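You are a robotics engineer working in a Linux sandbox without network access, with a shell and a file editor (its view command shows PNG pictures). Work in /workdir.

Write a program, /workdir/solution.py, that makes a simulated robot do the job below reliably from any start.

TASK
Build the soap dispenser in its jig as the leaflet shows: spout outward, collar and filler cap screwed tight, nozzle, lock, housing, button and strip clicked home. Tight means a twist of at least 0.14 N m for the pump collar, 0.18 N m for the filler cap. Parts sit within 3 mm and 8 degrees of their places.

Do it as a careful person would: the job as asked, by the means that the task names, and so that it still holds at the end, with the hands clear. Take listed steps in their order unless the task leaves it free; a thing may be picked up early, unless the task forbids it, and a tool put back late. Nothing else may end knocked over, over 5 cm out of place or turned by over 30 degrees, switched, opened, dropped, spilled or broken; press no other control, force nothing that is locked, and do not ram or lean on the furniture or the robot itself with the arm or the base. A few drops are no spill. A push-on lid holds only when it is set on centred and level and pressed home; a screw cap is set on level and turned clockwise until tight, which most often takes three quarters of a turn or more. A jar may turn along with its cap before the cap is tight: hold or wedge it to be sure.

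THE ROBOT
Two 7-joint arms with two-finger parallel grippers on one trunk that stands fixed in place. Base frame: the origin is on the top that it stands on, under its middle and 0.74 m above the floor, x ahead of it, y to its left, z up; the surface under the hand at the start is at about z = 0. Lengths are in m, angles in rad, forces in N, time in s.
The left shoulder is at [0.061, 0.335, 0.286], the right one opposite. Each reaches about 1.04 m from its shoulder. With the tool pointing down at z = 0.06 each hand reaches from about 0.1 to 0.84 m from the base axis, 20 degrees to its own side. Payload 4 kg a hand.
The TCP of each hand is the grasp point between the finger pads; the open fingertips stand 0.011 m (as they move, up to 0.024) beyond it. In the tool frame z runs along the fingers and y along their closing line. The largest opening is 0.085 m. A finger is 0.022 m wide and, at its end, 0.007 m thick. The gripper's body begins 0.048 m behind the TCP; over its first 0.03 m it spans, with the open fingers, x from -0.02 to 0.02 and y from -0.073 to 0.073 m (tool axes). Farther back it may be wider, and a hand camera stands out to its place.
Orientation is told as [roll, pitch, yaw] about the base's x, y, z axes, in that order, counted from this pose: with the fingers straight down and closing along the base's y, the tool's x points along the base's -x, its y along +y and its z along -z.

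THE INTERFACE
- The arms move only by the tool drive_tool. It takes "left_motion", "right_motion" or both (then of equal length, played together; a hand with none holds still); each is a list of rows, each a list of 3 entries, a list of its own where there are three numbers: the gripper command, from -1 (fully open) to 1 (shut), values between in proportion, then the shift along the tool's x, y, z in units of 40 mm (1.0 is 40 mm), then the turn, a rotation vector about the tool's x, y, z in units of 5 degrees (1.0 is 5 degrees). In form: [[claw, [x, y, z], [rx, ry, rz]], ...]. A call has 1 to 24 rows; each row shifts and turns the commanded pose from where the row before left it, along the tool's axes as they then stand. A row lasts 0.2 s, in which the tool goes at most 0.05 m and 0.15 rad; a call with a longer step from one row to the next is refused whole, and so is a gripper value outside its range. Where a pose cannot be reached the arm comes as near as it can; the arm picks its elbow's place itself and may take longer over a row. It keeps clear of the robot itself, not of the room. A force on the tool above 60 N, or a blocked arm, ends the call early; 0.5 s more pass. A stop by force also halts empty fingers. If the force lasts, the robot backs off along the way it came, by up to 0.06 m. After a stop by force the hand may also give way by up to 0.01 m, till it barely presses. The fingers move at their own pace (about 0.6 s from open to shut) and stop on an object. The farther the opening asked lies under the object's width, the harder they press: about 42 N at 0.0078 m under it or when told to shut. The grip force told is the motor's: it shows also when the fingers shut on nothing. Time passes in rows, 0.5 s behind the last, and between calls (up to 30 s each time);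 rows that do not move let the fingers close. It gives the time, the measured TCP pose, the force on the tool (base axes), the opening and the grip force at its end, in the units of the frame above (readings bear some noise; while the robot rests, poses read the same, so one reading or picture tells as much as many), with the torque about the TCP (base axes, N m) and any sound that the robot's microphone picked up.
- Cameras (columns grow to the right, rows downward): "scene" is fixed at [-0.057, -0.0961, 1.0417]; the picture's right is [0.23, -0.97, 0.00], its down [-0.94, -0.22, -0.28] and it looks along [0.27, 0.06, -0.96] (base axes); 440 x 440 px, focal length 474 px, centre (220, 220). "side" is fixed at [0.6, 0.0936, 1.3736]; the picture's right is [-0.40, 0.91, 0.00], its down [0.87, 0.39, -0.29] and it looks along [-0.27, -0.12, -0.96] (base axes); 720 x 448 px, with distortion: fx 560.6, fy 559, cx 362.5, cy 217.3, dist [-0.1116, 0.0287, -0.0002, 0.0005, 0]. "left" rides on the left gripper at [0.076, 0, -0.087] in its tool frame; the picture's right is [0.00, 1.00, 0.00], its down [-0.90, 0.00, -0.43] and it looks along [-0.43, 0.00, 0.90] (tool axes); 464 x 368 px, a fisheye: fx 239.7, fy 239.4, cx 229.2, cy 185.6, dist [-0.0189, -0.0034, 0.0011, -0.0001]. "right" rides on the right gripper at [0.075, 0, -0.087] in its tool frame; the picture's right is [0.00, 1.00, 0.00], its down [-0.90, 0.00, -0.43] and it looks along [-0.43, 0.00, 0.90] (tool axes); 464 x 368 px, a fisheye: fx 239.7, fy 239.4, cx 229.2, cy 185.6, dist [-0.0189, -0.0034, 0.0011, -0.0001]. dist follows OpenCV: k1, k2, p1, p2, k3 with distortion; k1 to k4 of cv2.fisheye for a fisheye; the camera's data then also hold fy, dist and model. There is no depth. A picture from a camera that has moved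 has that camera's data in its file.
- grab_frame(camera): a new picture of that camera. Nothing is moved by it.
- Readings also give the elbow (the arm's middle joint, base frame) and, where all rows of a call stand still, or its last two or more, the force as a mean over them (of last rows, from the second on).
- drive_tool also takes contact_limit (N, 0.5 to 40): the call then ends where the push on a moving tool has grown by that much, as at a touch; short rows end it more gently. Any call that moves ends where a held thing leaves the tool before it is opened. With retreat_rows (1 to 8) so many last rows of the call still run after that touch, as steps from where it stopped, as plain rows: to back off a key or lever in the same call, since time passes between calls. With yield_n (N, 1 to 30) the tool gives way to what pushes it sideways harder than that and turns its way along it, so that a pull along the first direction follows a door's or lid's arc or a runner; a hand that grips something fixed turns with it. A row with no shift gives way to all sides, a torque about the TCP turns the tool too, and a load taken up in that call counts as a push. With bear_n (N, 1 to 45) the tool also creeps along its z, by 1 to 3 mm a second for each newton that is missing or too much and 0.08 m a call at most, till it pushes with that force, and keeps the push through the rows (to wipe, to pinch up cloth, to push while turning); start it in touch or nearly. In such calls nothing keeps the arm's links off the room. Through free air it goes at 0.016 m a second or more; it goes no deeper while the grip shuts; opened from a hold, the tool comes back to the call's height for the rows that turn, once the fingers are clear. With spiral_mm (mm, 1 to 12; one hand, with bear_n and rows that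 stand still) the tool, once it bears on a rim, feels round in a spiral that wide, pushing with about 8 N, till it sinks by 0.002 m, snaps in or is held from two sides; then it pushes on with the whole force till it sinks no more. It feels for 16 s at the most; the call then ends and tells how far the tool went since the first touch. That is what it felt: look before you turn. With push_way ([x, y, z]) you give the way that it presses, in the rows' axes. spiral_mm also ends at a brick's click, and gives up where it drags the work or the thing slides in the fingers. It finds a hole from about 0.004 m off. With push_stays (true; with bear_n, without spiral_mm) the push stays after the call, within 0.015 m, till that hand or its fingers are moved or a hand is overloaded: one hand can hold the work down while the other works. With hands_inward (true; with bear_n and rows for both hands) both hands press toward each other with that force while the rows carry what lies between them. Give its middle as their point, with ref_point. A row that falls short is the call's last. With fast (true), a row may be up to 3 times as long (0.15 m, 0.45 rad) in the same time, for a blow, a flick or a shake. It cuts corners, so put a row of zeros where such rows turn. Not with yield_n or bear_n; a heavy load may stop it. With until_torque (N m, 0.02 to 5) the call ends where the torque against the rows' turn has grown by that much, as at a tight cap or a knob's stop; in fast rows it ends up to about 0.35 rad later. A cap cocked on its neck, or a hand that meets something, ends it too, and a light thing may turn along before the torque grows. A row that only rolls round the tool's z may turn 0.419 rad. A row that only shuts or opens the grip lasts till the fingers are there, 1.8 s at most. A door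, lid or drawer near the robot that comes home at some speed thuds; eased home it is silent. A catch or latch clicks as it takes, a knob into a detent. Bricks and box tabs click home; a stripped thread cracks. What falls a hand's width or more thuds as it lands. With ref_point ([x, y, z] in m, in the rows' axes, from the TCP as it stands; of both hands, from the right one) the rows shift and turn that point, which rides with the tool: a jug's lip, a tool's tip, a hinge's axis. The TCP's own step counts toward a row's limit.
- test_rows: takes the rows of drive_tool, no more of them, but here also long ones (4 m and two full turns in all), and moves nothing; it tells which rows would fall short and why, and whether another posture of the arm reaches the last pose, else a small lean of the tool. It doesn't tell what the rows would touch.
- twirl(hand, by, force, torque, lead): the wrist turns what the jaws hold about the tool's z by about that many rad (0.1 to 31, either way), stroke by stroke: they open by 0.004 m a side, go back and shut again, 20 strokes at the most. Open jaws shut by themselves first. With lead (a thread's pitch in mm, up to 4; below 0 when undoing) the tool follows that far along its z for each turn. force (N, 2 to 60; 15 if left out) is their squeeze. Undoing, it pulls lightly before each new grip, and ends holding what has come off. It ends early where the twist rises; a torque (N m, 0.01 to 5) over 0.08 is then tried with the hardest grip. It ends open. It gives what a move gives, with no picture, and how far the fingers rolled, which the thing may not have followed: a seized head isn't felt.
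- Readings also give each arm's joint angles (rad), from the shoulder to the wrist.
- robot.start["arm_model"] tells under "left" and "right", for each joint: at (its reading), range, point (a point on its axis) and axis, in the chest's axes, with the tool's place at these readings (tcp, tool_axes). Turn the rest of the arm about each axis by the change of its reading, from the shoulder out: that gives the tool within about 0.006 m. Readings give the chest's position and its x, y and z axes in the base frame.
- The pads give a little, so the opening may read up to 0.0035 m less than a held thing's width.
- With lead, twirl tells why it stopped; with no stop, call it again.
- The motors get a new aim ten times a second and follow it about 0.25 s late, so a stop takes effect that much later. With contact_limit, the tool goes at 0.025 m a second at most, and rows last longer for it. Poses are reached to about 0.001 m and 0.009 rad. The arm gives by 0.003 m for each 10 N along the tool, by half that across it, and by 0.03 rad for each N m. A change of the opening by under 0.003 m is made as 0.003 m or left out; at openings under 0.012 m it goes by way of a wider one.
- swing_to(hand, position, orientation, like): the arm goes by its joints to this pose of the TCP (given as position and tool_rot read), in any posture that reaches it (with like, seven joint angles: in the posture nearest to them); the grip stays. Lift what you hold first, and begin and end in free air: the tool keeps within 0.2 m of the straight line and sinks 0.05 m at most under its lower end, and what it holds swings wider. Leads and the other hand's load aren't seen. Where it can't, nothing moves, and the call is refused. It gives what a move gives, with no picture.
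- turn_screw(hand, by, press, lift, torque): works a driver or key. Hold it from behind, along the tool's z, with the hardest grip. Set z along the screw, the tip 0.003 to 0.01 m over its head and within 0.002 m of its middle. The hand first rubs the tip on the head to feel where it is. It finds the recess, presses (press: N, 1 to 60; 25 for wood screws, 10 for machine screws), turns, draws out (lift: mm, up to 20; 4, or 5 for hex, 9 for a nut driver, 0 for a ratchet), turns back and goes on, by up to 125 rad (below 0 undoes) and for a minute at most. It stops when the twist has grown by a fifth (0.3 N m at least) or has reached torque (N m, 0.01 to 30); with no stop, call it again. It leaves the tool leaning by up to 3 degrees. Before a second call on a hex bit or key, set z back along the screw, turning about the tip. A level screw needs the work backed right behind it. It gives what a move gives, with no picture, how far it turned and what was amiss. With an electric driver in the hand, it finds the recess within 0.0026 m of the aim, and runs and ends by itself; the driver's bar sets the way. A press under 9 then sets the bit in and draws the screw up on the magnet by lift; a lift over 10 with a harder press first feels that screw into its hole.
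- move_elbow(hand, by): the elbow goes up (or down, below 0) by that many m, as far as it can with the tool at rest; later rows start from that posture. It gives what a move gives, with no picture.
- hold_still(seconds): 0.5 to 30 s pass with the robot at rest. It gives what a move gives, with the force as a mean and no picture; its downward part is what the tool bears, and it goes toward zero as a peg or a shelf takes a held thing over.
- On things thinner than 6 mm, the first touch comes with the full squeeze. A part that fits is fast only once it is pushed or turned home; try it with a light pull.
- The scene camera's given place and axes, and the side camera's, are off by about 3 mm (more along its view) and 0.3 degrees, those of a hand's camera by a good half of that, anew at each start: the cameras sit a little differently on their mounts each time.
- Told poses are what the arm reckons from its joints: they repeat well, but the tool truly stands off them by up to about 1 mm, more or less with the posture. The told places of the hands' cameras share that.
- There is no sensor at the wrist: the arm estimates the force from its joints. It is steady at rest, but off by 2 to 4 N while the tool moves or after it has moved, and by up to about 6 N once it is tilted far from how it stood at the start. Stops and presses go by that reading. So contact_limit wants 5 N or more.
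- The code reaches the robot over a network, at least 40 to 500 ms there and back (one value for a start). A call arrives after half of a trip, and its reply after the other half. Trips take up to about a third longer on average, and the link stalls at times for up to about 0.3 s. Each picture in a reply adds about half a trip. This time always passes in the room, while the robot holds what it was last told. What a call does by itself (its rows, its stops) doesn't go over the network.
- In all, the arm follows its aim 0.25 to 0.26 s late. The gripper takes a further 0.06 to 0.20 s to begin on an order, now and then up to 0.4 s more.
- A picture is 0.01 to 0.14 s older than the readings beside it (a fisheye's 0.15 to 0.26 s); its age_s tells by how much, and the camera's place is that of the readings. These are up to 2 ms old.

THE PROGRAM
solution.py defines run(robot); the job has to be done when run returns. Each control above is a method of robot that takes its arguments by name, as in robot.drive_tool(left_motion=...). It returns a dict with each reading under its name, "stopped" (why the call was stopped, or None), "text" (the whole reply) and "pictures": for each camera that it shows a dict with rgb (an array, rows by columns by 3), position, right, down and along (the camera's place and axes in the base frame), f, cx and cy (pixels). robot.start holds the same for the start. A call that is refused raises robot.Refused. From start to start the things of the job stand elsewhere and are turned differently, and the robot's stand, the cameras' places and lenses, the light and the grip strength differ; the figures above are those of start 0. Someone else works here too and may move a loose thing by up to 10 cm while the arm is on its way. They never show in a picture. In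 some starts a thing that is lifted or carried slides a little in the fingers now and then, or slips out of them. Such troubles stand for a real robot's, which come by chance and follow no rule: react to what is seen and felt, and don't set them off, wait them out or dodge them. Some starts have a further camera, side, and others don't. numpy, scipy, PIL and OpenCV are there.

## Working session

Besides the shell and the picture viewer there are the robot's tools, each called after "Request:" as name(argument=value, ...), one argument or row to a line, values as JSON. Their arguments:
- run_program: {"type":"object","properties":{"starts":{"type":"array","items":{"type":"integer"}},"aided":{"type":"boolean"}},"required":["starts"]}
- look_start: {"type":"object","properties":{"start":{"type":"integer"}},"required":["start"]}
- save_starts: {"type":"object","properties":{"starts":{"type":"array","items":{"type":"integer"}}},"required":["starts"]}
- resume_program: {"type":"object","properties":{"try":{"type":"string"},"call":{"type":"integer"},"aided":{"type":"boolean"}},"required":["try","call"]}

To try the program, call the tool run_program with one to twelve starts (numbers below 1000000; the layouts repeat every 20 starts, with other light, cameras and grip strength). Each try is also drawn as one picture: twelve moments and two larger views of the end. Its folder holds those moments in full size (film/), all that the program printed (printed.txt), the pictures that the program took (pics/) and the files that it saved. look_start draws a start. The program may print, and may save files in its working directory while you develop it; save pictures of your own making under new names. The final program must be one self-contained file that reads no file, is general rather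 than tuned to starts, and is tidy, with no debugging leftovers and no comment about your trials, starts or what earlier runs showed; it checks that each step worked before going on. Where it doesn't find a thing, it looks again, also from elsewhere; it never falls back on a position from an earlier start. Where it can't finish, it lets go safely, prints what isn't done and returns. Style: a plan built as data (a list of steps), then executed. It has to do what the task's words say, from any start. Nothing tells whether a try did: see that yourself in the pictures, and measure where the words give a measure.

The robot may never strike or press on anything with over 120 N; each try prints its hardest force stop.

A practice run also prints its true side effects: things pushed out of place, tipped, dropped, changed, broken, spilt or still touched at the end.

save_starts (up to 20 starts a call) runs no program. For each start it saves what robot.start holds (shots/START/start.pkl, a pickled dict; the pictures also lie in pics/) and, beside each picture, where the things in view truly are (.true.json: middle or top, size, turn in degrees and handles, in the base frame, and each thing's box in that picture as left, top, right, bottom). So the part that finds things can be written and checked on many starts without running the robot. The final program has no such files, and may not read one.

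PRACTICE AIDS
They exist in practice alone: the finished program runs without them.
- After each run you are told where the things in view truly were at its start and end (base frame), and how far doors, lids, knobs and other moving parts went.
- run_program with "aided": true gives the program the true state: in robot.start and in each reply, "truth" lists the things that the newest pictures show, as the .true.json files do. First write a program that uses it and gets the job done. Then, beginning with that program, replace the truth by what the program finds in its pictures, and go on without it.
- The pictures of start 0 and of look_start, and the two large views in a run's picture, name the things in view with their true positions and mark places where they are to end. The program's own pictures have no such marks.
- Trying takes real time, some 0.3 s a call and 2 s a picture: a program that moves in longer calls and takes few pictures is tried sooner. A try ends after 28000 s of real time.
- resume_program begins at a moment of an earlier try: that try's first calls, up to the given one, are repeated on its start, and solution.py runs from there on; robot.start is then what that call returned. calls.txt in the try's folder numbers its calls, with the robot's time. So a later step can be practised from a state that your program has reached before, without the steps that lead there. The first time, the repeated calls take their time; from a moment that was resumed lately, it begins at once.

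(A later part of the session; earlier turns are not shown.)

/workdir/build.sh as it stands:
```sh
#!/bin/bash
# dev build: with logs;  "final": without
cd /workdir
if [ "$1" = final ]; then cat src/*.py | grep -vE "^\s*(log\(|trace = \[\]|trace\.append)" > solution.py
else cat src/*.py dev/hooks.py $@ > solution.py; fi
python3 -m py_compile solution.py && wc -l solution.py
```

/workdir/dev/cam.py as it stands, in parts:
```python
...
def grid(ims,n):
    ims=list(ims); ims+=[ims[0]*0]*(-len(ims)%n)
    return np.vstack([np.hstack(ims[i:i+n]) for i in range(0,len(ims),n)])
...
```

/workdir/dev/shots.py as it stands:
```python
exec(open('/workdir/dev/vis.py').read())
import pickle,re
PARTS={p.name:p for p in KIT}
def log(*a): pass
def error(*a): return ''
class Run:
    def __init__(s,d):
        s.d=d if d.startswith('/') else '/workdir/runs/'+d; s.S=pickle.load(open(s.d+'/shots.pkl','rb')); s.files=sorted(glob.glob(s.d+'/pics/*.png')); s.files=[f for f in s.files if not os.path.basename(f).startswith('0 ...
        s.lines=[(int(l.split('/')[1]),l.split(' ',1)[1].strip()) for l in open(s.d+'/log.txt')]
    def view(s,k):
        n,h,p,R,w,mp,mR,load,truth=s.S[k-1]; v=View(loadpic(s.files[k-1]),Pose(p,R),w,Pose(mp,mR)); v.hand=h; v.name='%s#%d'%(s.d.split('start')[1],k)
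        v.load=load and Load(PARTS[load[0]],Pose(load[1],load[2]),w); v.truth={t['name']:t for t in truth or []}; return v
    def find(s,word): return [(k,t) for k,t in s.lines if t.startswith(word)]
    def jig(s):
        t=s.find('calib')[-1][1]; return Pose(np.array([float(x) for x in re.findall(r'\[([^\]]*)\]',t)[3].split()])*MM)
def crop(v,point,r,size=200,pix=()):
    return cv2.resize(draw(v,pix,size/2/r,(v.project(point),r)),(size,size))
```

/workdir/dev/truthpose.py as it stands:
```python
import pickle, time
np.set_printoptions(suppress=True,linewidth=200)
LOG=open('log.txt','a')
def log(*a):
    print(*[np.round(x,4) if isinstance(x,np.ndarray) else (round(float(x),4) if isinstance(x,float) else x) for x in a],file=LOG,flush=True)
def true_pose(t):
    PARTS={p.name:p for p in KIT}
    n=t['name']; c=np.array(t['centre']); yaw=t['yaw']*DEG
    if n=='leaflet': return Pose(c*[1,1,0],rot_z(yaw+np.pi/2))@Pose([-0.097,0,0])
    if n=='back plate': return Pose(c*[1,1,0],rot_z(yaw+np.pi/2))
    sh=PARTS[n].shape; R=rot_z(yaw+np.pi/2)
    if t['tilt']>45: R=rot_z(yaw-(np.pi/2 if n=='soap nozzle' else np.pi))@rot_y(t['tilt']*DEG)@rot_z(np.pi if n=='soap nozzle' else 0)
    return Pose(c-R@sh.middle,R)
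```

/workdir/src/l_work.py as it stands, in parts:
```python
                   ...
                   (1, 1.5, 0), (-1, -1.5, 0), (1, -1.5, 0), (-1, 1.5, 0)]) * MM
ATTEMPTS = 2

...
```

```bash
cd /workdir && cat dev/vis.py && cat > /tmp/v1.py <<'E'
exec(open('/workdir/dev/shots.py').read())
tiles=[]
for d in ['022_start20','022_start25']:
    r=Run(d)
    for k,t in r.find('DROPPED'):
        name=t[8:t.index(' ref')]
        for j in (1,2):
            v=r.view(k+j); tr=v.truth.get(name)
            if tr is None: tiles.append(np.zeros((140,140,3),np.uint8)); continue
            im=crop(v,np.array(tr['centre']),45,140); cv2.putText(im,'%s %s'%(name.split()[1],tr['tilt']),(2,12),0,0.42,(255,255,0),1); tiles.append(im)
grid(tiles,8)
E
python3 /tmp/v1.py
```

```text
import glob,json,os,sys
sys.path.insert(0,'/workdir/dev')
for _f in sorted(glob.glob('/workdir/src/*.py')): exec(compile(open(_f).read(),_f,'exec'))
from cam import loadpic,save,grid
np.set_printoptions(suppress=True,precision=2,linewidth=170)
def nominal(hand):
    d=loadpic(f'/workdir/shots/18/pics/000_{hand}.png'); import pickle; st=pickle.load(open('/workdir/shots/18/start.pkl','rb'))
    tool=Pose(st[hand+'_position'],Rotation.from_euler('xyz',st[hand+'_tool_rot']).as_matrix()@DOWN_FRAME)
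    return tool.inv()@Pose(d['position'],np.stack([d[k] for k in('right','down','along')],1))
NOM={h:nominal(h) for h in SIDES}
def pic(run,n): return glob.glob('/workdir/runs/%03d*/pics/%03d_[lr]*.png'%(run,n))[0]
def view(f,opening=0.085,mount=None):
    d=loadpic(f); h='left' if 'left' in f[-10:] else 'right'
    told=Pose(d['position'],np.stack([d[k] for k in('right','down','along')],1))
    v=View(d,told@NOM[h].inv(),opening,(mount or {}).get(h,Pose())); v.hand=h; v.name=f.split('/')[-3][:3]+'/'+f.split('/')[-1][:-4]; return v
def draw(v,pix,k=3,crop=None,col=None):
    im=cv2.resize((255*(v.image/255)**0.8).astype(np.uint8),None,fx=k,fy=k,interpolation=cv2.INTER_CUBIC)
    m=cv2.resize(v.open.astype(np.uint8),None,fx=k,fy=k,interpolation=cv2.INTER_NEAREST); im[cv2.morphologyEx(m,cv2.MORPH_GRADIENT,np.ones((2,2),np.uint8))>0]=(0,200,255)
    for j,u in enumerate(pix): cv2.circle(im,(int(round((u[0]+.5)*k-.5)),int(round((u[1]+.5)*k-.5))),1,(255,0,0) if col is None else col[j],-1)
    if crop is not None:
        c,r=crop; im=cv2.getRectSubPix(im,(int(2*r*k),int(2*r*k)),(float(int(c[0]*k)),float(int(c[1]*k))))
    cv2.putText(im,getattr(v,'name',''),(4,12),0,0.45,(255,255,0)); return im
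def twist(x): return Pose(x[:3],rot_about(x[3:6]))
def level(P,x): return Pose(P.p+[x[0],x[1],0],rot_z(x[2])@P.R)
```

View /workdir/pics/t.png

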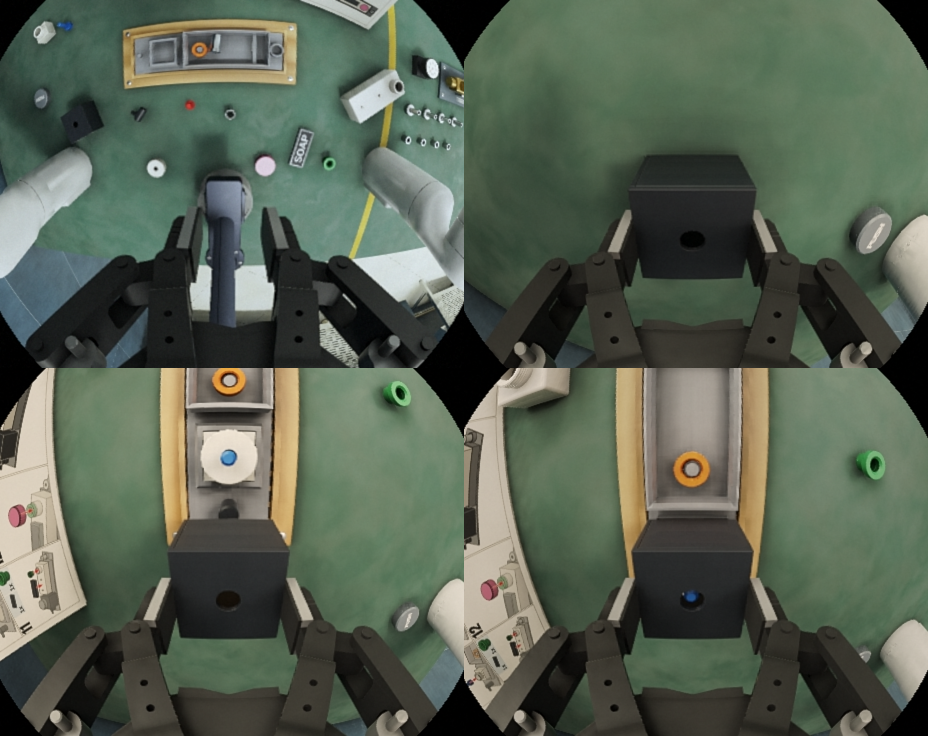

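```bash
cd /workdir && grep -A6 -E "^def (save|grid)" dev/cam.py; sed -i 's/^grid(tiles,8)/save(grid(tiles,8))/' /tmp/v1.py; python3 /tmp/v1.py
```

```text
def save(path,rgb): cv2.imwrite(path,np.ascontiguousarray(rgb[:,:,::-1]))
def grid(ims,n):
    ims=list(ims); ims+=[ims[0]*0]*(-len(ims)%n)
    return np.vstack([np.hstack(ims[i:i+n]) for i in range(0,len(ims),n)])
def ruled(im,res,step=0.01,col=(255,255,0)):
    im=im.copy(); h,w=im.shape[:2]
    for k in range(-40,41):
        x=int(round(w/2-.5+k*step/res)); y=int(round(h/2-.5+k*step/res))Traceback (most recent call last):
  File "/tmp/v1.py", line 11, in <module>
    save(grid(tiles,8))
    ~~~~^^^^^^^^^^^^^^^
TypeError: save() missing 1 required positional argument: 'rgb'
```

View /workdir/pics/t.png

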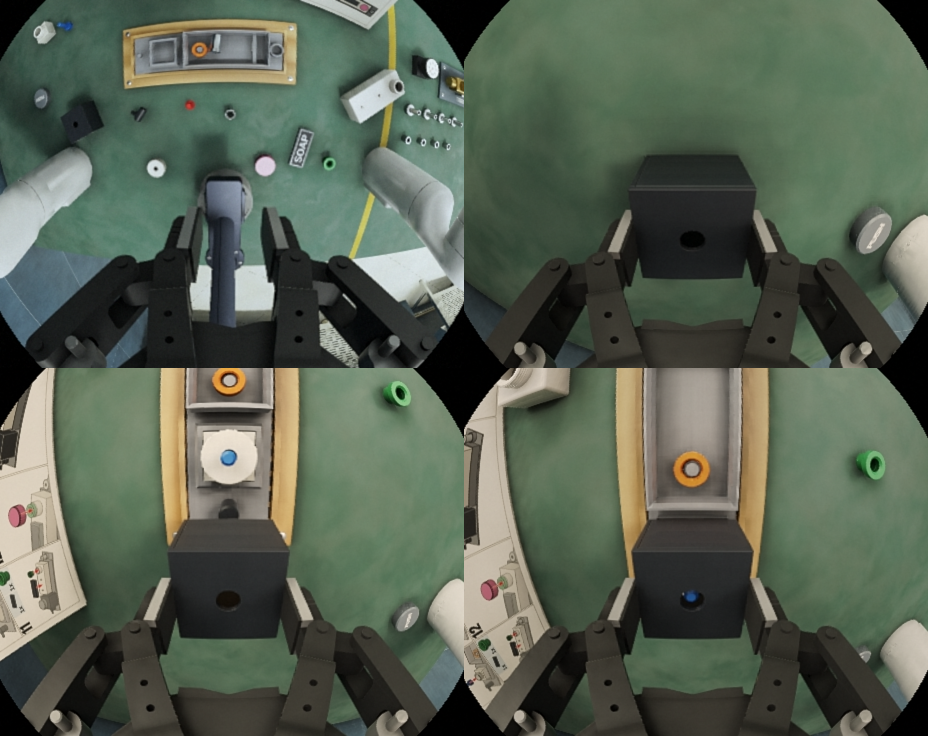

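```bash
cd /workdir && echo "def show(tiles,n): save('/workdir/pics/t.png',grid(tiles,n))" >> dev/shots.py; sed -i 's/^save(grid(tiles,8))/show(tiles,8)/' /tmp/v1.py; python3 /tmp/v1.py && echo ok
```

```text
ok
```

View /workdir/pics/t.png

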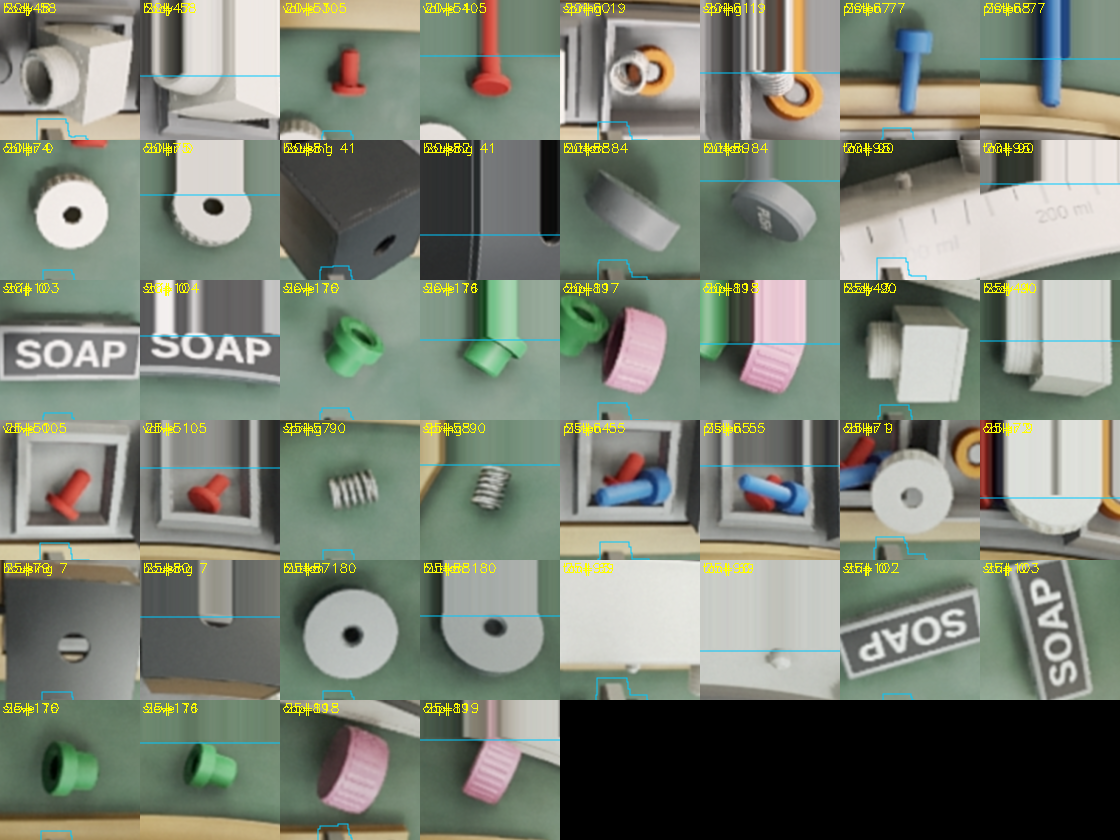

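```bash
cd /workdir && sed -i 's/^ATTEMPTS = 2/ATTEMPTS = 5/' src/l_work.py && ./build.sh && MK=/tmp/mk1 python3 dev/mock.py 3 2>&1 | tail -3
```

```text
1813 solution.py
== 3 The dispenser is built.
   t 863 calls 576 cpu 68 seal:r L35/35 g31; barrel:r L0/0 g19; barrel:r L35/51 g37; nozzle:l L35/55 g25; valve:r g5; button:l L35/35 g29
```

Request:
run_program(
  starts=[5,6,8,9,13,14,15,16,19,27,40,57],
  aided=true,
)

```text
start 5: the program ran to its end; ended at 380 s after 175 calls; force stops 0; side effects: none; picture: runs/023_start5/film.png
truly, at the start (base frame, m): pump body middle [0.369, 0.371, 0.02], turned -65.0 degrees; check valve middle [0.171, 0.061, 0.011], turned -47.0 degrees; pump spring middle [0.155, -0.009, 0.011], turned -87.0 degrees; blue piston middle [0.365, 0.311, 0.02], turned 50.0 degrees; tank seal middle [0.106, 0.133, 0.005], turned 83.0 degrees; soap tank middle [0.212, -0.274, 0.028], turned -54.0 degrees; filler sieve middle [0.07, -0.196, 0.011], turned 148.0 degrees; pump collar middle [0.055, 0.131, 0.007], turned 59.0 degrees; soap nozzle middle [0.163, 0.157, 0.006], turned -128.0 degrees; lock barrel middle [0.142, -0.052, 0.009], turned -159.0 degrees; pump housing middle [0.16, 0.273, 0.024], turned 19.0 degrees; push button middle [0.225, 0.393, 0.008], turned 99.0 degrees; filler cap middle [0.061, -0.072, 0.009], turned -179.0 degrees; front strip middle [0.095, -0.139, 0.006], turned -13.0 degrees; leaflet middle [0.48, -0.081, 0.133], turned -103.0 degrees; back plate middle [0.266, 0.03, 0.024], turned -90.0 degrees
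truly, at the end (base frame, m): pump body middle [0.369, 0.371, 0.02], turned -65.0 degrees; check valve middle [0.171, 0.061, 0.011], turned -47.0 degrees; pump spring middle [0.155, -0.009, 0.011], turned -87.0 degrees; blue piston middle [0.365, 0.311, 0.02], turned 50.0 degrees; tank seal middle [0.266, 0.04, 0.019], turned 39.0 degrees; soap tank middle [0.212, -0.274, 0.028], turned -54.0 degrees; filler sieve middle [0.07, -0.196, 0.011], turned 148.0 degrees; pump collar middle [0.055, 0.131, 0.007], turned 59.0 degrees; soap nozzle middle [0.163, 0.157, 0.006], turned -128.0 degrees; lock barrel middle [0.064, -0.04, 0.009], turned 50.0 degrees; pump housing middle [0.16, 0.273, 0.024], turned 19.0 degrees; push button middle [0.225, 0.393, 0.008], turned 99.0 degrees; filler cap middle [0.351, 0.229, 0.009], turned -147.0 degrees; front strip middle [0.093, -0.14, 0.006], turned -13.0 degrees; pressure gauge middle [0.296, -0.41, 0.026], turned -90.0 degrees; leaflet middle [0.54, -0.69, 0.133], turned -90.0 degrees
lock barrel: the fingers did not close on it as expected
lock barrel: it slipped in the fingers
lock barrel: the fingers cannot get at it
lock barrel: the fingers cannot get at it
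lock barrel: the fingers cannot get at it
Not done: lock barrel, soap nozzle, pump body, check valve, pump spring, blue piston, pump collar, pump housing, push button, soap tank, front strip, filler sieve, filler cap

start 6: the program ran to its end; ended at 1293 s after 570 calls; force stops 0; side effects: none; picture: runs/023_start6/film.png
truly, at the start (base frame, m): pump body middle [0.36, 0.014, 0.02], turned -86.0 degrees; check valve middle [0.346, 0.302, 0.011], turned -75.0 degrees; pump spring middle [0.101, 0.219, 0.011], turned -81.0 degrees; blue piston middle [0.29, -0.234, 0.02], turned 45.0 degrees; tank seal middle [0.174, -0.231, 0.005], turned -63.0 degrees; soap tank middle [0.346, -0.347, 0.028], turned 68.0 degrees; filler sieve middle [0.073, -0.114, 0.011], turned -117.0 degrees; pump collar middle [0.166, 0.177, 0.007], turned -56.0 degrees; soap nozzle middle [0.293, 0.261, 0.006], turned -19.0 degrees; lock barrel middle [0.266, 0.183, 0.009], turned -69.0 degrees; pump housing middle [0.137, -0.014, 0.024], turned 159.0 degrees; push button middle [0.081, 0.143, 0.008], turned -66.0 degrees; filler cap middle [0.112, -0.251, 0.009], turned 149.0 degrees; front strip middle [0.364, -0.173, 0.006], turned -31.0 degrees; leaflet middle [0.529, -0.06, 0.133], turned -87.0 degrees; pressure gauge middle [0.296, -0.46, 0.026], turned -90.0 degrees
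truly, at the end (base frame, m): pump body middle [0.36, 0.014, 0.02], turned -86.0 degrees; check valve middle [0.346, 0.302, 0.011], turned -75.0 degrees; pump spring middle [0.103, 0.223, 0.011], turned -80.0 degrees; blue piston middle [0.29, -0.234, 0.02], turned 45.0 degrees; tank seal middle [0.266, -0.011, 0.019], turned -77.0 degrees; soap tank middle [0.453, 0.263, 0.028], turned -151.0 degrees; filler sieve middle [0.073, -0.114, 0.011], turned -117.0 degrees; pump collar middle [0.166, 0.177, 0.007], turned -56.0 degrees; soap nozzle middle [0.266, 0.098, 0.027], turned -91.0 degrees; lock barrel middle [0.266, -0.134, 0.03], turned -148.0 degrees; pump housing middle [0.137, -0.014, 0.024], turned 159.0 degrees; push button middle [0.08, 0.143, 0.008], turned -66.0 degrees; filler cap middle [0.112, -0.251, 0.009], turned 149.0 degrees; front strip middle [0.364, -0.173, 0.006], turned -31.0 degrees; pressure gauge middle [0.296, -0.46, 0.026], turned -90.0 degrees
lock barrel: it could not be made ready
soap nozzle: the left arm was stopped: stopped (left hand): the arm was blocked (upper arm on something outside); the commanded pose is now the measured one
left hand: the left arm was stopped: stopped in row 1 (left hand): the arm was blocked (upper arm on something outside); the commanded pose is now the measured one
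soap nozzle: the fingers did not close on it as expected
pump body: the fingers did not close on it as expected
pump body: the fingers did not close on it as expected
pump body: the fingers did not close on it as expected
pump body: the fingers did not close on it as expected
pump body: the fingers did not close on it as expected
Not done: pump body, check valve, pump spring, blue piston, pump collar, pump housing, push button, soap tank, front strip, filler sieve, filler cap

start 8: the program ran to its end; ended at 1605 s after 891 calls; force stops 0; side effects: none; picture: runs/023_start8/film.png
truly, at the start (base frame, m): pump body middle [0.079, 0.241, 0.02], turned 80.0 degrees; check valve middle [0.406, 0.131, 0.011], turned 158.0 degrees; pump spring middle [0.227, -0.048, 0.011], turned -117.0 degrees; blue piston middle [0.445, 0.078, 0.02], turned 67.0 degrees; tank seal middle [0.438, -0.144, 0.005], turned 96.0 degrees; soap tank middle [0.147, -0.105, 0.028], turned 69.0 degrees; filler sieve middle [0.051, -0.224, 0.011], turned 113.0 degrees; pump collar middle [0.221, 0.231, 0.007], turned 20.0 degrees; soap nozzle middle [0.32, 0.2, 0.006], turned -32.0 degrees; lock barrel middle [0.453, -0.232, 0.009], turned 0.0 degrees; pump housing middle [0.1, 0.036, 0.024], turned 7.0 degrees; push button middle [0.365, 0.277, 0.008], turned -80.0 degrees; filler cap middle [0.315, -0.321, 0.009], turned -110.0 degrees; front strip middle [0.433, -0.047, 0.006], turned -162.0 degrees; leaflet middle [0.587, 0.013, 0.133], turned -90.0 degrees; pressure gauge middle [0.346, -0.46, 0.026], turned -90.0 degrees
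truly, at the end (base frame, m): pump body middle [0.315, 0.049, 0.034], turned 90.0 degrees; check valve middle [0.315, 0.049, 0.029], turned 156.0 degrees; pump spring middle [0.315, 0.05, 0.033], turned -72.0 degrees; blue piston middle [0.315, 0.049, 0.063], turned 66.0 degrees; tank seal middle [0.316, -0.01, 0.019], turned 92.0 degrees; soap tank middle [0.315, -0.053, 0.052], turned -90.0 degrees; filler sieve middle [0.316, -0.094, 0.077], turned 129.0 degrees; pump collar middle [0.315, 0.049, 0.05], turned 19.0 degrees; soap nozzle middle [0.315, 0.098, 0.027], turned -90.0 degrees; lock barrel middle [0.316, -0.133, 0.031], turned -92.0 degrees; pump housing middle [0.315, 0.05, 0.038], turned 0.0 degrees; push button middle [0.315, 0.049, 0.08], turned -79.0 degrees; filler cap middle [0.315, -0.094, 0.081], turned 57.0 degrees; front strip middle [0.315, -0.03, 0.07], turned -90.0 degrees; pressure gauge middle [0.346, -0.46, 0.026], turned -90.0 degrees
The dispenser is built.

start 9: the program ran to its end; ended at 1505 s after 842 calls; force stops 0; side effects: none; picture: runs/023_start9/film.png
truly, at the start (base frame, m): pump body middle [0.075, 0.123, 0.02], turned 84.0 degrees; check valve middle [0.166, 0.095, 0.011], turned -4.0 degrees; pump spring middle [0.159, 0.3, 0.011], turned -122.0 degrees; blue piston middle [0.169, -0.189, 0.02], turned -163.0 degrees; tank seal middle [0.413, 0.07, 0.005], turned -62.0 degrees; soap tank middle [0.233, -0.281, 0.028], turned -51.0 degrees; filler sieve middle [0.412, -0.106, 0.011], turned 103.0 degrees; pump collar middle [0.12, 0.044, 0.007], turned 145.0 degrees; soap nozzle middle [0.263, 0.277, 0.006], turned 117.0 degrees; lock barrel middle [0.177, -0.073, 0.009], turned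 95.0 degrees; pump housing middle [0.417, 0.261, 0.024], turned 100.0 degrees; push button middle [0.303, 0.37, 0.008], turned -115.0 degrees; filler cap middle [0.414, 0.009, 0.009], turned -157.0 degrees; front strip middle [0.139, -0.14, 0.006], turned -174.0 degrees; leaflet middle [0.576, -0.028, 0.133], turned -93.0 degrees; pressure gauge middle [0.346, -0.41, 0.026], turned -90.0 degrees
truly, at the end (base frame, m): pump body middle [0.315, 0.1, 0.034], turned 90.0 degrees; check valve middle [0.316, 0.1, 0.029], turned -12.0 degrees; pump spring middle [0.316, 0.1, 0.033], turned -130.0 degrees; blue piston middle [0.315, 0.1, 0.063], turned -176.0 degrees; tank seal middle [0.316, 0.041, 0.019], turned -57.0 degrees; soap tank middle [0.316, -0.002, 0.052], turned -89.0 degrees; filler sieve middle [0.316, -0.044, 0.077], turned 103.0 degrees; pump collar middle [0.315, 0.1, 0.05], turned 145.0 degrees; soap nozzle middle [0.314, 0.149, 0.027], turned -73.0 degrees; lock barrel middle [0.317, -0.083, 0.03], turned 123.0 degrees; pump housing middle [0.316, 0.1, 0.038], turned 90.0 degrees; push button middle [0.315, 0.1, 0.08], turned -130.0 degrees; filler cap middle [0.317, -0.043, 0.081], turned 56.0 degrees; front strip middle [0.316, 0.02, 0.07], turned -90.0 degrees; pressure gauge middle [0.346, -0.41, 0.026], turned -90.0 degrees
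The dispenser is built.

start 13: the program ran to its end; ended at 1391 s after 804 calls; force stops 0; side effects: none; picture: runs/023_start13/film.png
truly, at the start (base frame, m): pump body middle [0.239, 0.164, 0.02], turned 34.0 degrees; check valve middle [0.137, 0.164, 0.011], turned 49.0 degrees; pump spring middle [0.337, -0.104, 0.011], turned -84.0 degrees; blue piston middle [0.513, 0.172, 0.02], turned 167.0 degrees; tank seal middle [0.297, 0.019, 0.005], turned -69.0 degrees; soap tank middle [0.54, -0.042, 0.028], turned 90.0 degrees; filler sieve middle [0.262, 0.072, 0.011], turned 43.0 degrees; pump collar middle [0.3, 0.139, 0.007], turned 167.0 degrees; soap nozzle middle [0.388, 0.274, 0.006], turned -26.0 degrees; lock barrel middle [0.349, 0.019, 0.009], turned 80.0 degrees; pump housing middle [0.329, 0.376, 0.024], turned 116.0 degrees; push button middle [0.167, 0.337, 0.008], turned -77.0 degrees; filler cap middle [0.569, -0.19, 0.009], turned 84.0 degrees; front strip middle [0.169, -0.046, 0.006], turned -75.0 degrees; back plate middle [0.416, 0.08, 0.024], turned -90.0 degrees; leaflet middle [0.688, 0.099, 0.133], turned -90.0 degrees
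truly, at the end (base frame, m): pump body middle [0.415, 0.151, 0.034], turned 0.0 degrees; check valve middle [0.415, 0.15, 0.029], turned 53.0 degrees; pump spring middle [0.415, 0.15, 0.033], turned -96.0 degrees; blue piston middle [0.415, 0.15, 0.063], turned 164.0 degrees; tank seal middle [0.416, 0.091, 0.019], turned -96.0 degrees; soap tank middle [0.415, 0.048, 0.052], turned -90.0 degrees; filler sieve middle [0.415, 0.008, 0.077], turned 44.0 degrees; pump collar middle [0.415, 0.151, 0.05], turned 166.0 degrees; soap nozzle middle [0.415, 0.199, 0.027], turned -90.0 degrees; lock barrel middle [0.416, -0.033, 0.03], turned -45.0 degrees; pump housing middle [0.415, 0.15, 0.038], turned 90.0 degrees; push button middle [0.415, 0.15, 0.08], turned -33.0 degrees; filler cap middle [0.415, 0.007, 0.081], turned -111.0 degrees; front strip middle [0.415, 0.071, 0.07], turned -90.0 degrees; pressure gauge middle [0.446, -0.36, 0.026], turned -90.0 degrees; hose tail middle [0.346, -0.393, 0.02], turned -90.0 degrees
The dispenser is built.

start 14: the program ran to its end; ended at 1697 s after 897 calls; force stops 0; side effects: none; picture: runs/023_start14/film.png
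truly, at the start (base frame, m): pump body middle [0.202, -0.036, 0.02], turned -8.0 degrees; check valve middle [0.264, 0.028, 0.011], turned 33.0 degrees; pump spring middle [0.507, 0.027, 0.011], turned 81.0 degrees; blue piston middle [0.319, 0.167, 0.02], turned -69.0 degrees; tank seal middle [0.275, -0.139, 0.005], turned -95.0 degrees; soap tank middle [0.445, -0.201, 0.028], turned -8.0 degrees; filler sieve middle [0.529, 0.111, 0.011], turned -70.0 degrees; pump collar middle [0.343, 0.078, 0.007], turned 59.0 degrees; soap nozzle middle [0.551, 0.446, 0.006], turned 105.0 degrees; lock barrel middle [0.428, 0.291, 0.009], turned 71.0 degrees; pump housing middle [0.515, 0.335, 0.024], turned -107.0 degrees; push button middle [0.146, 0.319, 0.008], turned 75.0 degrees; filler cap middle [0.527, -0.112, 0.009], turned -33.0 degrees; front strip middle [0.293, -0.031, 0.006], turned -9.0 degrees; pressure gauge middle [0.446, -0.36, 0.026], turned -90.0 degrees; back plate middle [0.416, 0.08, 0.024], turned -90.0 degrees
truly, at the end (base frame, m): pump body middle [0.415, 0.15, 0.034], turned 0.0 degrees; check valve middle [0.416, 0.15, 0.029], turned 31.0 degrees; pump spring middle [0.416, 0.15, 0.033], turned 82.0 degrees; blue piston middle [0.416, 0.15, 0.063], turned -74.0 degrees; tank seal middle [0.416, 0.091, 0.019], turned -90.0 degrees; soap tank middle [0.415, 0.048, 0.052], turned -90.0 degrees; filler sieve middle [0.416, 0.007, 0.077], turned -69.0 degrees; pump collar middle [0.415, 0.15, 0.05], turned 148.0 degrees; soap nozzle middle [0.416, 0.199, 0.027], turned -91.0 degrees; lock barrel middle [0.409, -0.112, 0.009], turned -140.0 degrees; pump housing middle [0.416, 0.15, 0.038], turned -90.0 degrees; push button middle [0.416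, 0.15, 0.08], turned 45.0 degrees; filler cap middle [0.416, 0.007, 0.081], turned 134.0 degrees; front strip middle [0.415, 0.07, 0.07], turned -90.0 degrees; pressure gauge middle [0.446, -0.36, 0.026], turned -90.0 degrees; hose tail middle [0.346, -0.393, 0.02], turned -90.0 degrees
soap nozzle: there is no clear way for the left hand
soap tank: it has slid in the fingers
The dispenser is built.

start 15: the program ran to its end; ended at 1483 s after 800 calls; force stops 0; side effects: none; picture: runs/023_start15/film.png
truly, at the start (base frame, m): pump body middle [0.481, 0.056, 0.02], turned 55.0 degrees; check valve middle [0.397, 0.283, 0.011], turned 143.0 degrees; pump spring middle [0.256, 0.274, 0.011], turned -100.0 degrees; blue piston middle [0.459, 0.184, 0.02], turned -61.0 degrees; tank seal middle [0.289, -0.164, 0.005], turned 153.0 degrees; soap tank middle [0.454, -0.137, 0.028], turned 101.0 degrees; filler sieve middle [0.154, -0.128, 0.011], turned 60.0 degrees; pump collar middle [0.494, 0.247, 0.007], turned -160.0 degrees; soap nozzle middle [0.316, 0.293, 0.006], turned -121.0 degrees; lock barrel middle [0.191, -0.206, 0.009], turned -140.0 degrees; pump housing middle [0.154, -0.006, 0.024], turned -117.0 degrees; push button middle [0.317, 0.48, 0.008], turned -59.0 degrees; filler cap middle [0.552, -0.262, 0.009], turned -52.0 degrees; front strip middle [0.283, -0.099, 0.006], turned -4.0 degrees; leaflet middle [0.643, 0.059, 0.133], turned -90.0 degrees; back plate middle [0.366, 0.08, 0.024], turned -90.0 degrees
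truly, at the end (base frame, m): pump body middle [0.365, 0.15, 0.034], turned 90.0 degrees; check valve middle [0.365, 0.15, 0.029], turned 145.0 degrees; pump spring middle [0.366, 0.15, 0.033], turned -92.0 degrees; blue piston middle [0.365, 0.15, 0.063], turned -63.0 degrees; tank seal middle [0.365, 0.091, 0.019], turned 158.0 degrees; soap tank middle [0.366, 0.048, 0.052], turned -90.0 degrees; filler sieve middle [0.365, 0.007, 0.077], turned 60.0 degrees; pump collar middle [0.365, 0.15, 0.05], turned -160.0 degrees; soap nozzle middle [0.364, 0.199, 0.027], turned -78.0 degrees; lock barrel middle [0.366, -0.033, 0.03], turned -92.0 degrees; pump housing middle [0.366, 0.15, 0.038], turned -180.0 degrees; push button middle [0.365, 0.15, 0.08], turned -59.0 degrees; filler cap middle [0.366, 0.007, 0.081], turned 111.0 degrees; front strip middle [0.365, 0.07, 0.07], turned -90.0 degrees; pressure gauge middle [0.396, -0.36, 0.026], turned -90.0 degrees; leaflet middle [0.64, -0.64, 0.133], turned -90.0 degrees
front strip: it has slid in the fingers
The dispenser is built.

start 16: the program ran to its end; ended at 632 s after 276 calls; force stops 0; side effects: sd lock is still touched; picture: runs/023_start16/film.png
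truly, at the start (base frame, m): pump body middle [0.484, 0.346, 0.02], turned 143.0 degrees; check valve middle [0.392, 0.178, 0.011], turned 71.0 degrees; pump spring middle [0.299, 0.084, 0.011], turned 178.0 degrees; blue piston middle [0.186, 0.028, 0.02], turned 28.0 degrees; tank seal middle [0.327, -0.195, 0.005], turned -82.0 degrees; soap tank middle [0.38, -0.359, 0.028], turned -165.0 degrees; filler sieve middle [0.293, -0.137, 0.011], turned 108.0 degrees; pump collar middle [0.399, 0.245, 0.007], turned 74.0 degrees; soap nozzle middle [0.508, 0.093, 0.006], turned -58.0 degrees; lock barrel middle [0.553, -0.022, 0.009], turned -112.0 degrees; pump housing middle [0.529, 0.259, 0.024], turned 38.0 degrees; push button middle [0.204, 0.215, 0.008], turned -97.0 degrees; filler cap middle [0.55, -0.282, 0.009], turned 147.0 degrees; front strip middle [0.432, -0.272, 0.006], turned -172.0 degrees; pressure gauge middle [0.446, -0.46, 0.026], turned -90.0 degrees; hose tail middle [0.346, -0.435, 0.02], turned -90.0 degrees
truly, at the end (base frame, m): pump body middle [0.484, 0.346, 0.02], turned 143.0 degrees; check valve middle [0.392, 0.178, 0.011], turned 71.0 degrees; pump spring middle [0.299, 0.084, 0.011], turned 178.0 degrees; blue piston middle [0.186, 0.028, 0.02], turned 28.0 degrees; tank seal middle [0.416, -0.01, 0.019], turned -85.0 degrees; soap tank middle [0.38, -0.359, 0.028], turned -165.0 degrees; filler sieve middle [0.293, -0.137, 0.011], turned 108.0 degrees; pump collar middle [0.399, 0.245, 0.007], turned 74.0 degrees; soap nozzle middle [0.508, 0.093, 0.006], turned -58.0 degrees; lock barrel middle [0.48, 0.416, 0.405], turned 86.0 degrees; pump housing middle [0.529, 0.259, 0.024], turned 38.0 degrees; push button middle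 [0.204, 0.215, 0.008], turned -97.0 degrees; filler cap middle [0.55, -0.282, 0.009], turned 147.0 degrees; front strip middle [0.329, -0.261, 0.006], turned -150.0 degrees; pressure gauge middle [0.446, -0.46, 0.026], turned -90.0 degrees; hose tail middle [0.346, -0.435, 0.02], turned -90.0 degrees
lock barrel: there is no clear way for the left hand
left hand: there is no clear way for the left hand
lock barrel: the fingers cannot get at it
left hand: there is no clear way for the left hand
lock barrel: the fingers cannot get at it
left hand: there is no clear way for the left hand
lock barrel: the fingers cannot get at it
left hand: there is no clear way for the left hand
lock barrel: the fingers cannot get at it
left hand: there is no clear way for the left hand
Not done: lock barrel, soap nozzle, pump body, check valve, pump spring, blue piston, pump collar, pump housing, push button, soap tank, front strip, filler sieve, filler cap

start 19: the program ran to its end; ended at 1641 s after 770 calls; force stops 0; side effects: none; picture: runs/023_start19/film.png
truly, at the start (base frame, m): pump body middle [0.512, 0.031, 0.02], turned -46.0 degrees; check valve middle [0.283, 0.285, 0.011], turned 27.0 degrees; pump spring middle [0.545, -0.079, 0.011], turned 170.0 degrees; blue piston middle [0.331, -0.036, 0.02], turned -50.0 degrees; tank seal middle [0.413, 0.186, 0.005], turned 74.0 degrees; soap tank middle [0.524, -0.366, 0.028], turned -24.0 degrees; filler sieve middle [0.219, -0.209, 0.011], turned -157.0 degrees; pump collar middle [0.237, -0.003, 0.007], turned 51.0 degrees; soap nozzle middle [0.271, 0.168, 0.006], turned -51.0 degrees; lock barrel middle [0.523, -0.135, 0.009], turned -135.0 degrees; pump housing middle [0.435, 0.342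, 0.024], turned 95.0 degrees; push button middle [0.511, 0.32, 0.008], turned -22.0 degrees; filler cap middle [0.274, -0.278, 0.009], turned -30.0 degrees; front strip middle [0.488, -0.239, 0.006], turned -18.0 degrees; leaflet middle [0.695, -0.018, 0.133], turned -89.0 degrees; pressure gauge middle [0.446, -0.46, 0.026], turned -90.0 degrees
truly, at the end (base frame, m): pump body middle [0.416, 0.05, 0.034], turned -89.0 degrees; check valve middle [0.416, 0.05, 0.029], turned 34.0 degrees; pump spring middle [0.416, 0.05, 0.033], turned 164.0 degrees; blue piston middle [0.416, 0.05, 0.063], turned -54.0 degrees; tank seal middle [0.416, -0.01, 0.019], turned 76.0 degrees; soap tank middle [0.416, -0.052, 0.052], turned -89.0 degrees; filler sieve middle [0.417, -0.094, 0.077], turned -159.0 degrees; pump collar middle [0.416, 0.05, 0.05], turned 54.0 degrees; soap nozzle middle [0.415, 0.099, 0.027], turned -90.0 degrees; lock barrel middle [0.417, -0.133, 0.03], turned 29.0 degrees; pump housing middle [0.416, 0.05, 0.038], turned 91.0 degrees; push button middle [0.416, 0.05, 0.08], turned -21.0 degrees; filler cap middle [0.417, -0.093, 0.081], turned 139.0 degrees; front strip middle [0.416, -0.03, 0.07], turned -89.0 degrees; pressure gauge middle [0.446, -0.46, 0.026], turned -90.0 degrees; hose tail middle [0.346, -0.435, 0.02], turned -90.0 degrees
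lock barrel: there is no clear way for the left hand
The dispenser is built.

start 27: the program ran to its end; ended at 1541 s after 811 calls; force stops 0; side effects: none; picture: runs/023_start27/film.png
truly, at the start (base frame, m): pump body middle [0.366, 0.23, 0.02], turned -120.0 degrees; check valve middle [0.339, 0.086, 0.011], turned 73.0 degrees; pump spring middle [0.457, 0.282, 0.011], turned 167.0 degrees; blue piston middle [0.538, 0.184, 0.02], turned -126.0 degrees; tank seal middle [0.528, -0.162, 0.005], turned 149.0 degrees; soap tank middle [0.484, -0.286, 0.028], turned -1.0 degrees; filler sieve middle [0.259, -0.267, 0.011], turned -64.0 degrees; pump collar middle [0.512, 0.271, 0.007], turned 120.0 degrees; soap nozzle middle [0.254, 0.187, 0.006], turned -22.0 degrees; lock barrel middle [0.547, 0.028, 0.009], turned -62.0 degrees; pump housing middle [0.342, 0.305, 0.024], turned 81.0 degrees; push button middle [0.534, 0.34, 0.008], turned 31.0 degrees; filler cap middle [0.242, -0.106, 0.009], turned -89.0 degrees; front strip middle [0.286, -0.195, 0.006], turned 70.0 degrees; back plate middle [0.416, 0.03, 0.024], turned -90.0 degrees; leaflet middle [0.689, -0.005, 0.133], turned -92.0 degrees
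truly, at the end (base frame, m): pump body middle [0.415, 0.1, 0.034], turned -90.0 degrees; check valve middle [0.416, 0.1, 0.029], turned 80.0 degrees; pump spring middle [0.416, 0.1, 0.033], turned 159.0 degrees; blue piston middle [0.415, 0.1, 0.063], turned -125.0 degrees; tank seal middle [0.416, 0.041, 0.019], turned 152.0 degrees; soap tank middle [0.416, -0.002, 0.052], turned -90.0 degrees; filler sieve middle [0.416, -0.043, 0.077], turned -63.0 degrees; pump collar middle [0.415, 0.1, 0.05], turned 120.0 degrees; soap nozzle middle [0.415, 0.149, 0.027], turned -89.0 degrees; lock barrel middle [0.416, -0.082, 0.03], turned -87.0 degrees; pump housing middle [0.416, 0.101, 0.038], turned 90.0 degrees; push button middle [0.415, 0.1, 0.08], turned 31.0 degrees; filler cap middle [0.416, -0.043, 0.081], turned 77.0 degrees; front strip middle [0.416, 0.02, 0.07], turned 90.0 degrees; pressure gauge middle [0.446, -0.41, 0.026], turned -90.0 degrees; hose tail middle [0.346, -0.385, 0.02], turned -90.0 degrees
check valve: it slipped in the fingers
check valve: the fingers did not close on it as expected
The dispenser is built.

start 40: the program ran to its end; ended at 1721 s after 837 calls; force stops 0; side effects: none; picture: runs/023_start40/film.png
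truly, at the start (base frame, m): pump body middle [0.218, -0.02, 0.02], turned -31.0 degrees; check valve middle [0.219, 0.149, 0.011], turned -120.0 degrees; pump spring middle [0.464, 0.053, 0.011], turned -167.0 degrees; blue piston middle [0.46, 0.148, 0.02], turned 69.0 degrees; tank seal middle [0.286, -0.347, 0.005], turned -14.0 degrees; soap tank middle [0.394, -0.316, 0.028], turned 88.0 degrees; filler sieve middle [0.135, -0.109, 0.011], turned 161.0 degrees; pump collar middle [0.242, 0.051, 0.007], turned -132.0 degrees; soap nozzle middle [0.371, 0.204, 0.006], turned 105.0 degrees; lock barrel middle [0.311, 0.231, 0.009], turned 124.0 degrees; pump housing middle [0.303, 0.305, 0.024], turned -139.0 degrees; push button middle [0.521, 0.17, 0.008], turned -31.0 degrees; filler cap middle [0.292, -0.29, 0.009], turned 78.0 degrees; front strip middle [0.194, -0.316, 0.006], turned -49.0 degrees; leaflet middle [0.641, -0.152, 0.133], turned -90.0 degrees; back plate middle [0.366, -0.07, 0.024], turned -90.0 degrees
truly, at the end (base frame, m): pump body middle [0.365, 0.0, 0.034], turned 0.0 degrees; check valve middle [0.366, 0.0, 0.029], turned -122.0 degrees; pump spring middle [0.366, 0.0, 0.033], turned -163.0 degrees; blue piston middle [0.365, 0.0, 0.063], turned 71.0 degrees; tank seal middle [0.366, -0.06, 0.019], turned -15.0 degrees; soap tank middle [0.366, -0.102, 0.052], turned -90.0 degrees; filler sieve middle [0.366, -0.143, 0.077], turned 161.0 degrees; pump collar middle [0.365, 0.0, 0.05], turned -129.0 degrees; soap nozzle middle [0.365, 0.049, 0.027], turned -88.0 degrees; lock barrel middle [0.366, -0.183, 0.03], turned 34.0 degrees; pump housing middle [0.366, 0.0, 0.038], turned -180.0 degrees; push button middle [0.365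, 0.0, 0.08], turned -30.0 degrees; filler cap middle [0.366, -0.143, 0.081], turned -114.0 degrees; front strip middle [0.366, -0.08, 0.07], turned -90.0 degrees; pressure gauge middle [0.396, -0.51, 0.026], turned -90.0 degrees
pump collar: it slipped in the fingers
The dispenser is built.

start 57: the program ran to its end; ended at 1623 s after 687 calls; force stops 0; side effects: none; picture: runs/023_start57/film.png
truly, at the start (base frame, m): pump body middle [0.514, 0.116, 0.02], turned -7.0 degrees; check valve middle [0.37, 0.472, 0.011], turned 94.0 degrees; pump spring middle [0.538, 0.032, 0.011], turned 162.0 degrees; blue piston middle [0.479, 0.329, 0.02], turned 38.0 degrees; tank seal middle [0.304, 0.057, 0.005], turned 12.0 degrees; soap tank middle [0.321, -0.168, 0.028], turned -106.0 degrees; filler sieve middle [0.194, -0.088, 0.011], turned -91.0 degrees; pump collar middle [0.274, 0.354, 0.007], turned 90.0 degrees; soap nozzle middle [0.596, 0.379, 0.006], turned -179.0 degrees; lock barrel middle [0.524, -0.14, 0.009], turned 39.0 degrees; pump housing middle [0.293, 0.214, 0.024], turned -29.0 degrees; push button middle [0.314, 0.418, 0.008], turned 165.0 degrees; filler cap middle [0.448, -0.26, 0.009], turned -117.0 degrees; front strip middle [0.526, -0.051, 0.006], turned 81.0 degrees; pressure gauge middle [0.446, -0.36, 0.026], turned -90.0 degrees; hose tail middle [0.346, -0.335, 0.02], turned -90.0 degrees
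truly, at the end (base frame, m): pump body middle [0.417, 0.149, 0.034], turned 0.0 degrees; check valve middle [0.418, 0.149, 0.029], turned 101.0 degrees; pump spring middle [0.417, 0.149, 0.033], turned 162.0 degrees; blue piston middle [0.417, 0.149, 0.063], turned 38.0 degrees; tank seal middle [0.416, 0.09, 0.019], turned 18.0 degrees; soap tank middle [0.321, -0.168, 0.028], turned -106.0 degrees; filler sieve middle [0.194, -0.088, 0.011], turned -91.0 degrees; pump collar middle [0.274, 0.354, 0.007], turned 90.0 degrees; soap nozzle middle [0.417, 0.198, 0.028], turned -90.0 degrees; lock barrel middle [0.417, -0.033, 0.03], turned -176.0 degrees; pump housing middle [0.293, 0.214, 0.024], turned -29.0 degrees; push button middle [0.314, 0.418, 0.008], turned 165.0 degrees; filler cap middle [0.448, -0.26, 0.009], turned -117.0 degrees; front strip middle [0.526, -0.051, 0.006], turned 81.0 degrees; pressure gauge middle [0.446, -0.36, 0.026], turned -90.0 degrees; hose tail middle [0.346, -0.393, 0.02], turned -90.0 degrees
lock barrel: there is no clear way for the right hand
right hand: there is no clear way for the right hand
lock barrel: there is no clear way for the right hand
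pump collar: it could not be made ready
pump collar: it could not be made ready
pump collar: it could not be made ready
pump collar: it could not be made ready
pump collar: it could not be made ready
Not done: pump collar, pump housing, push button, soap tank, front strip, filler sieve, filler cap
```

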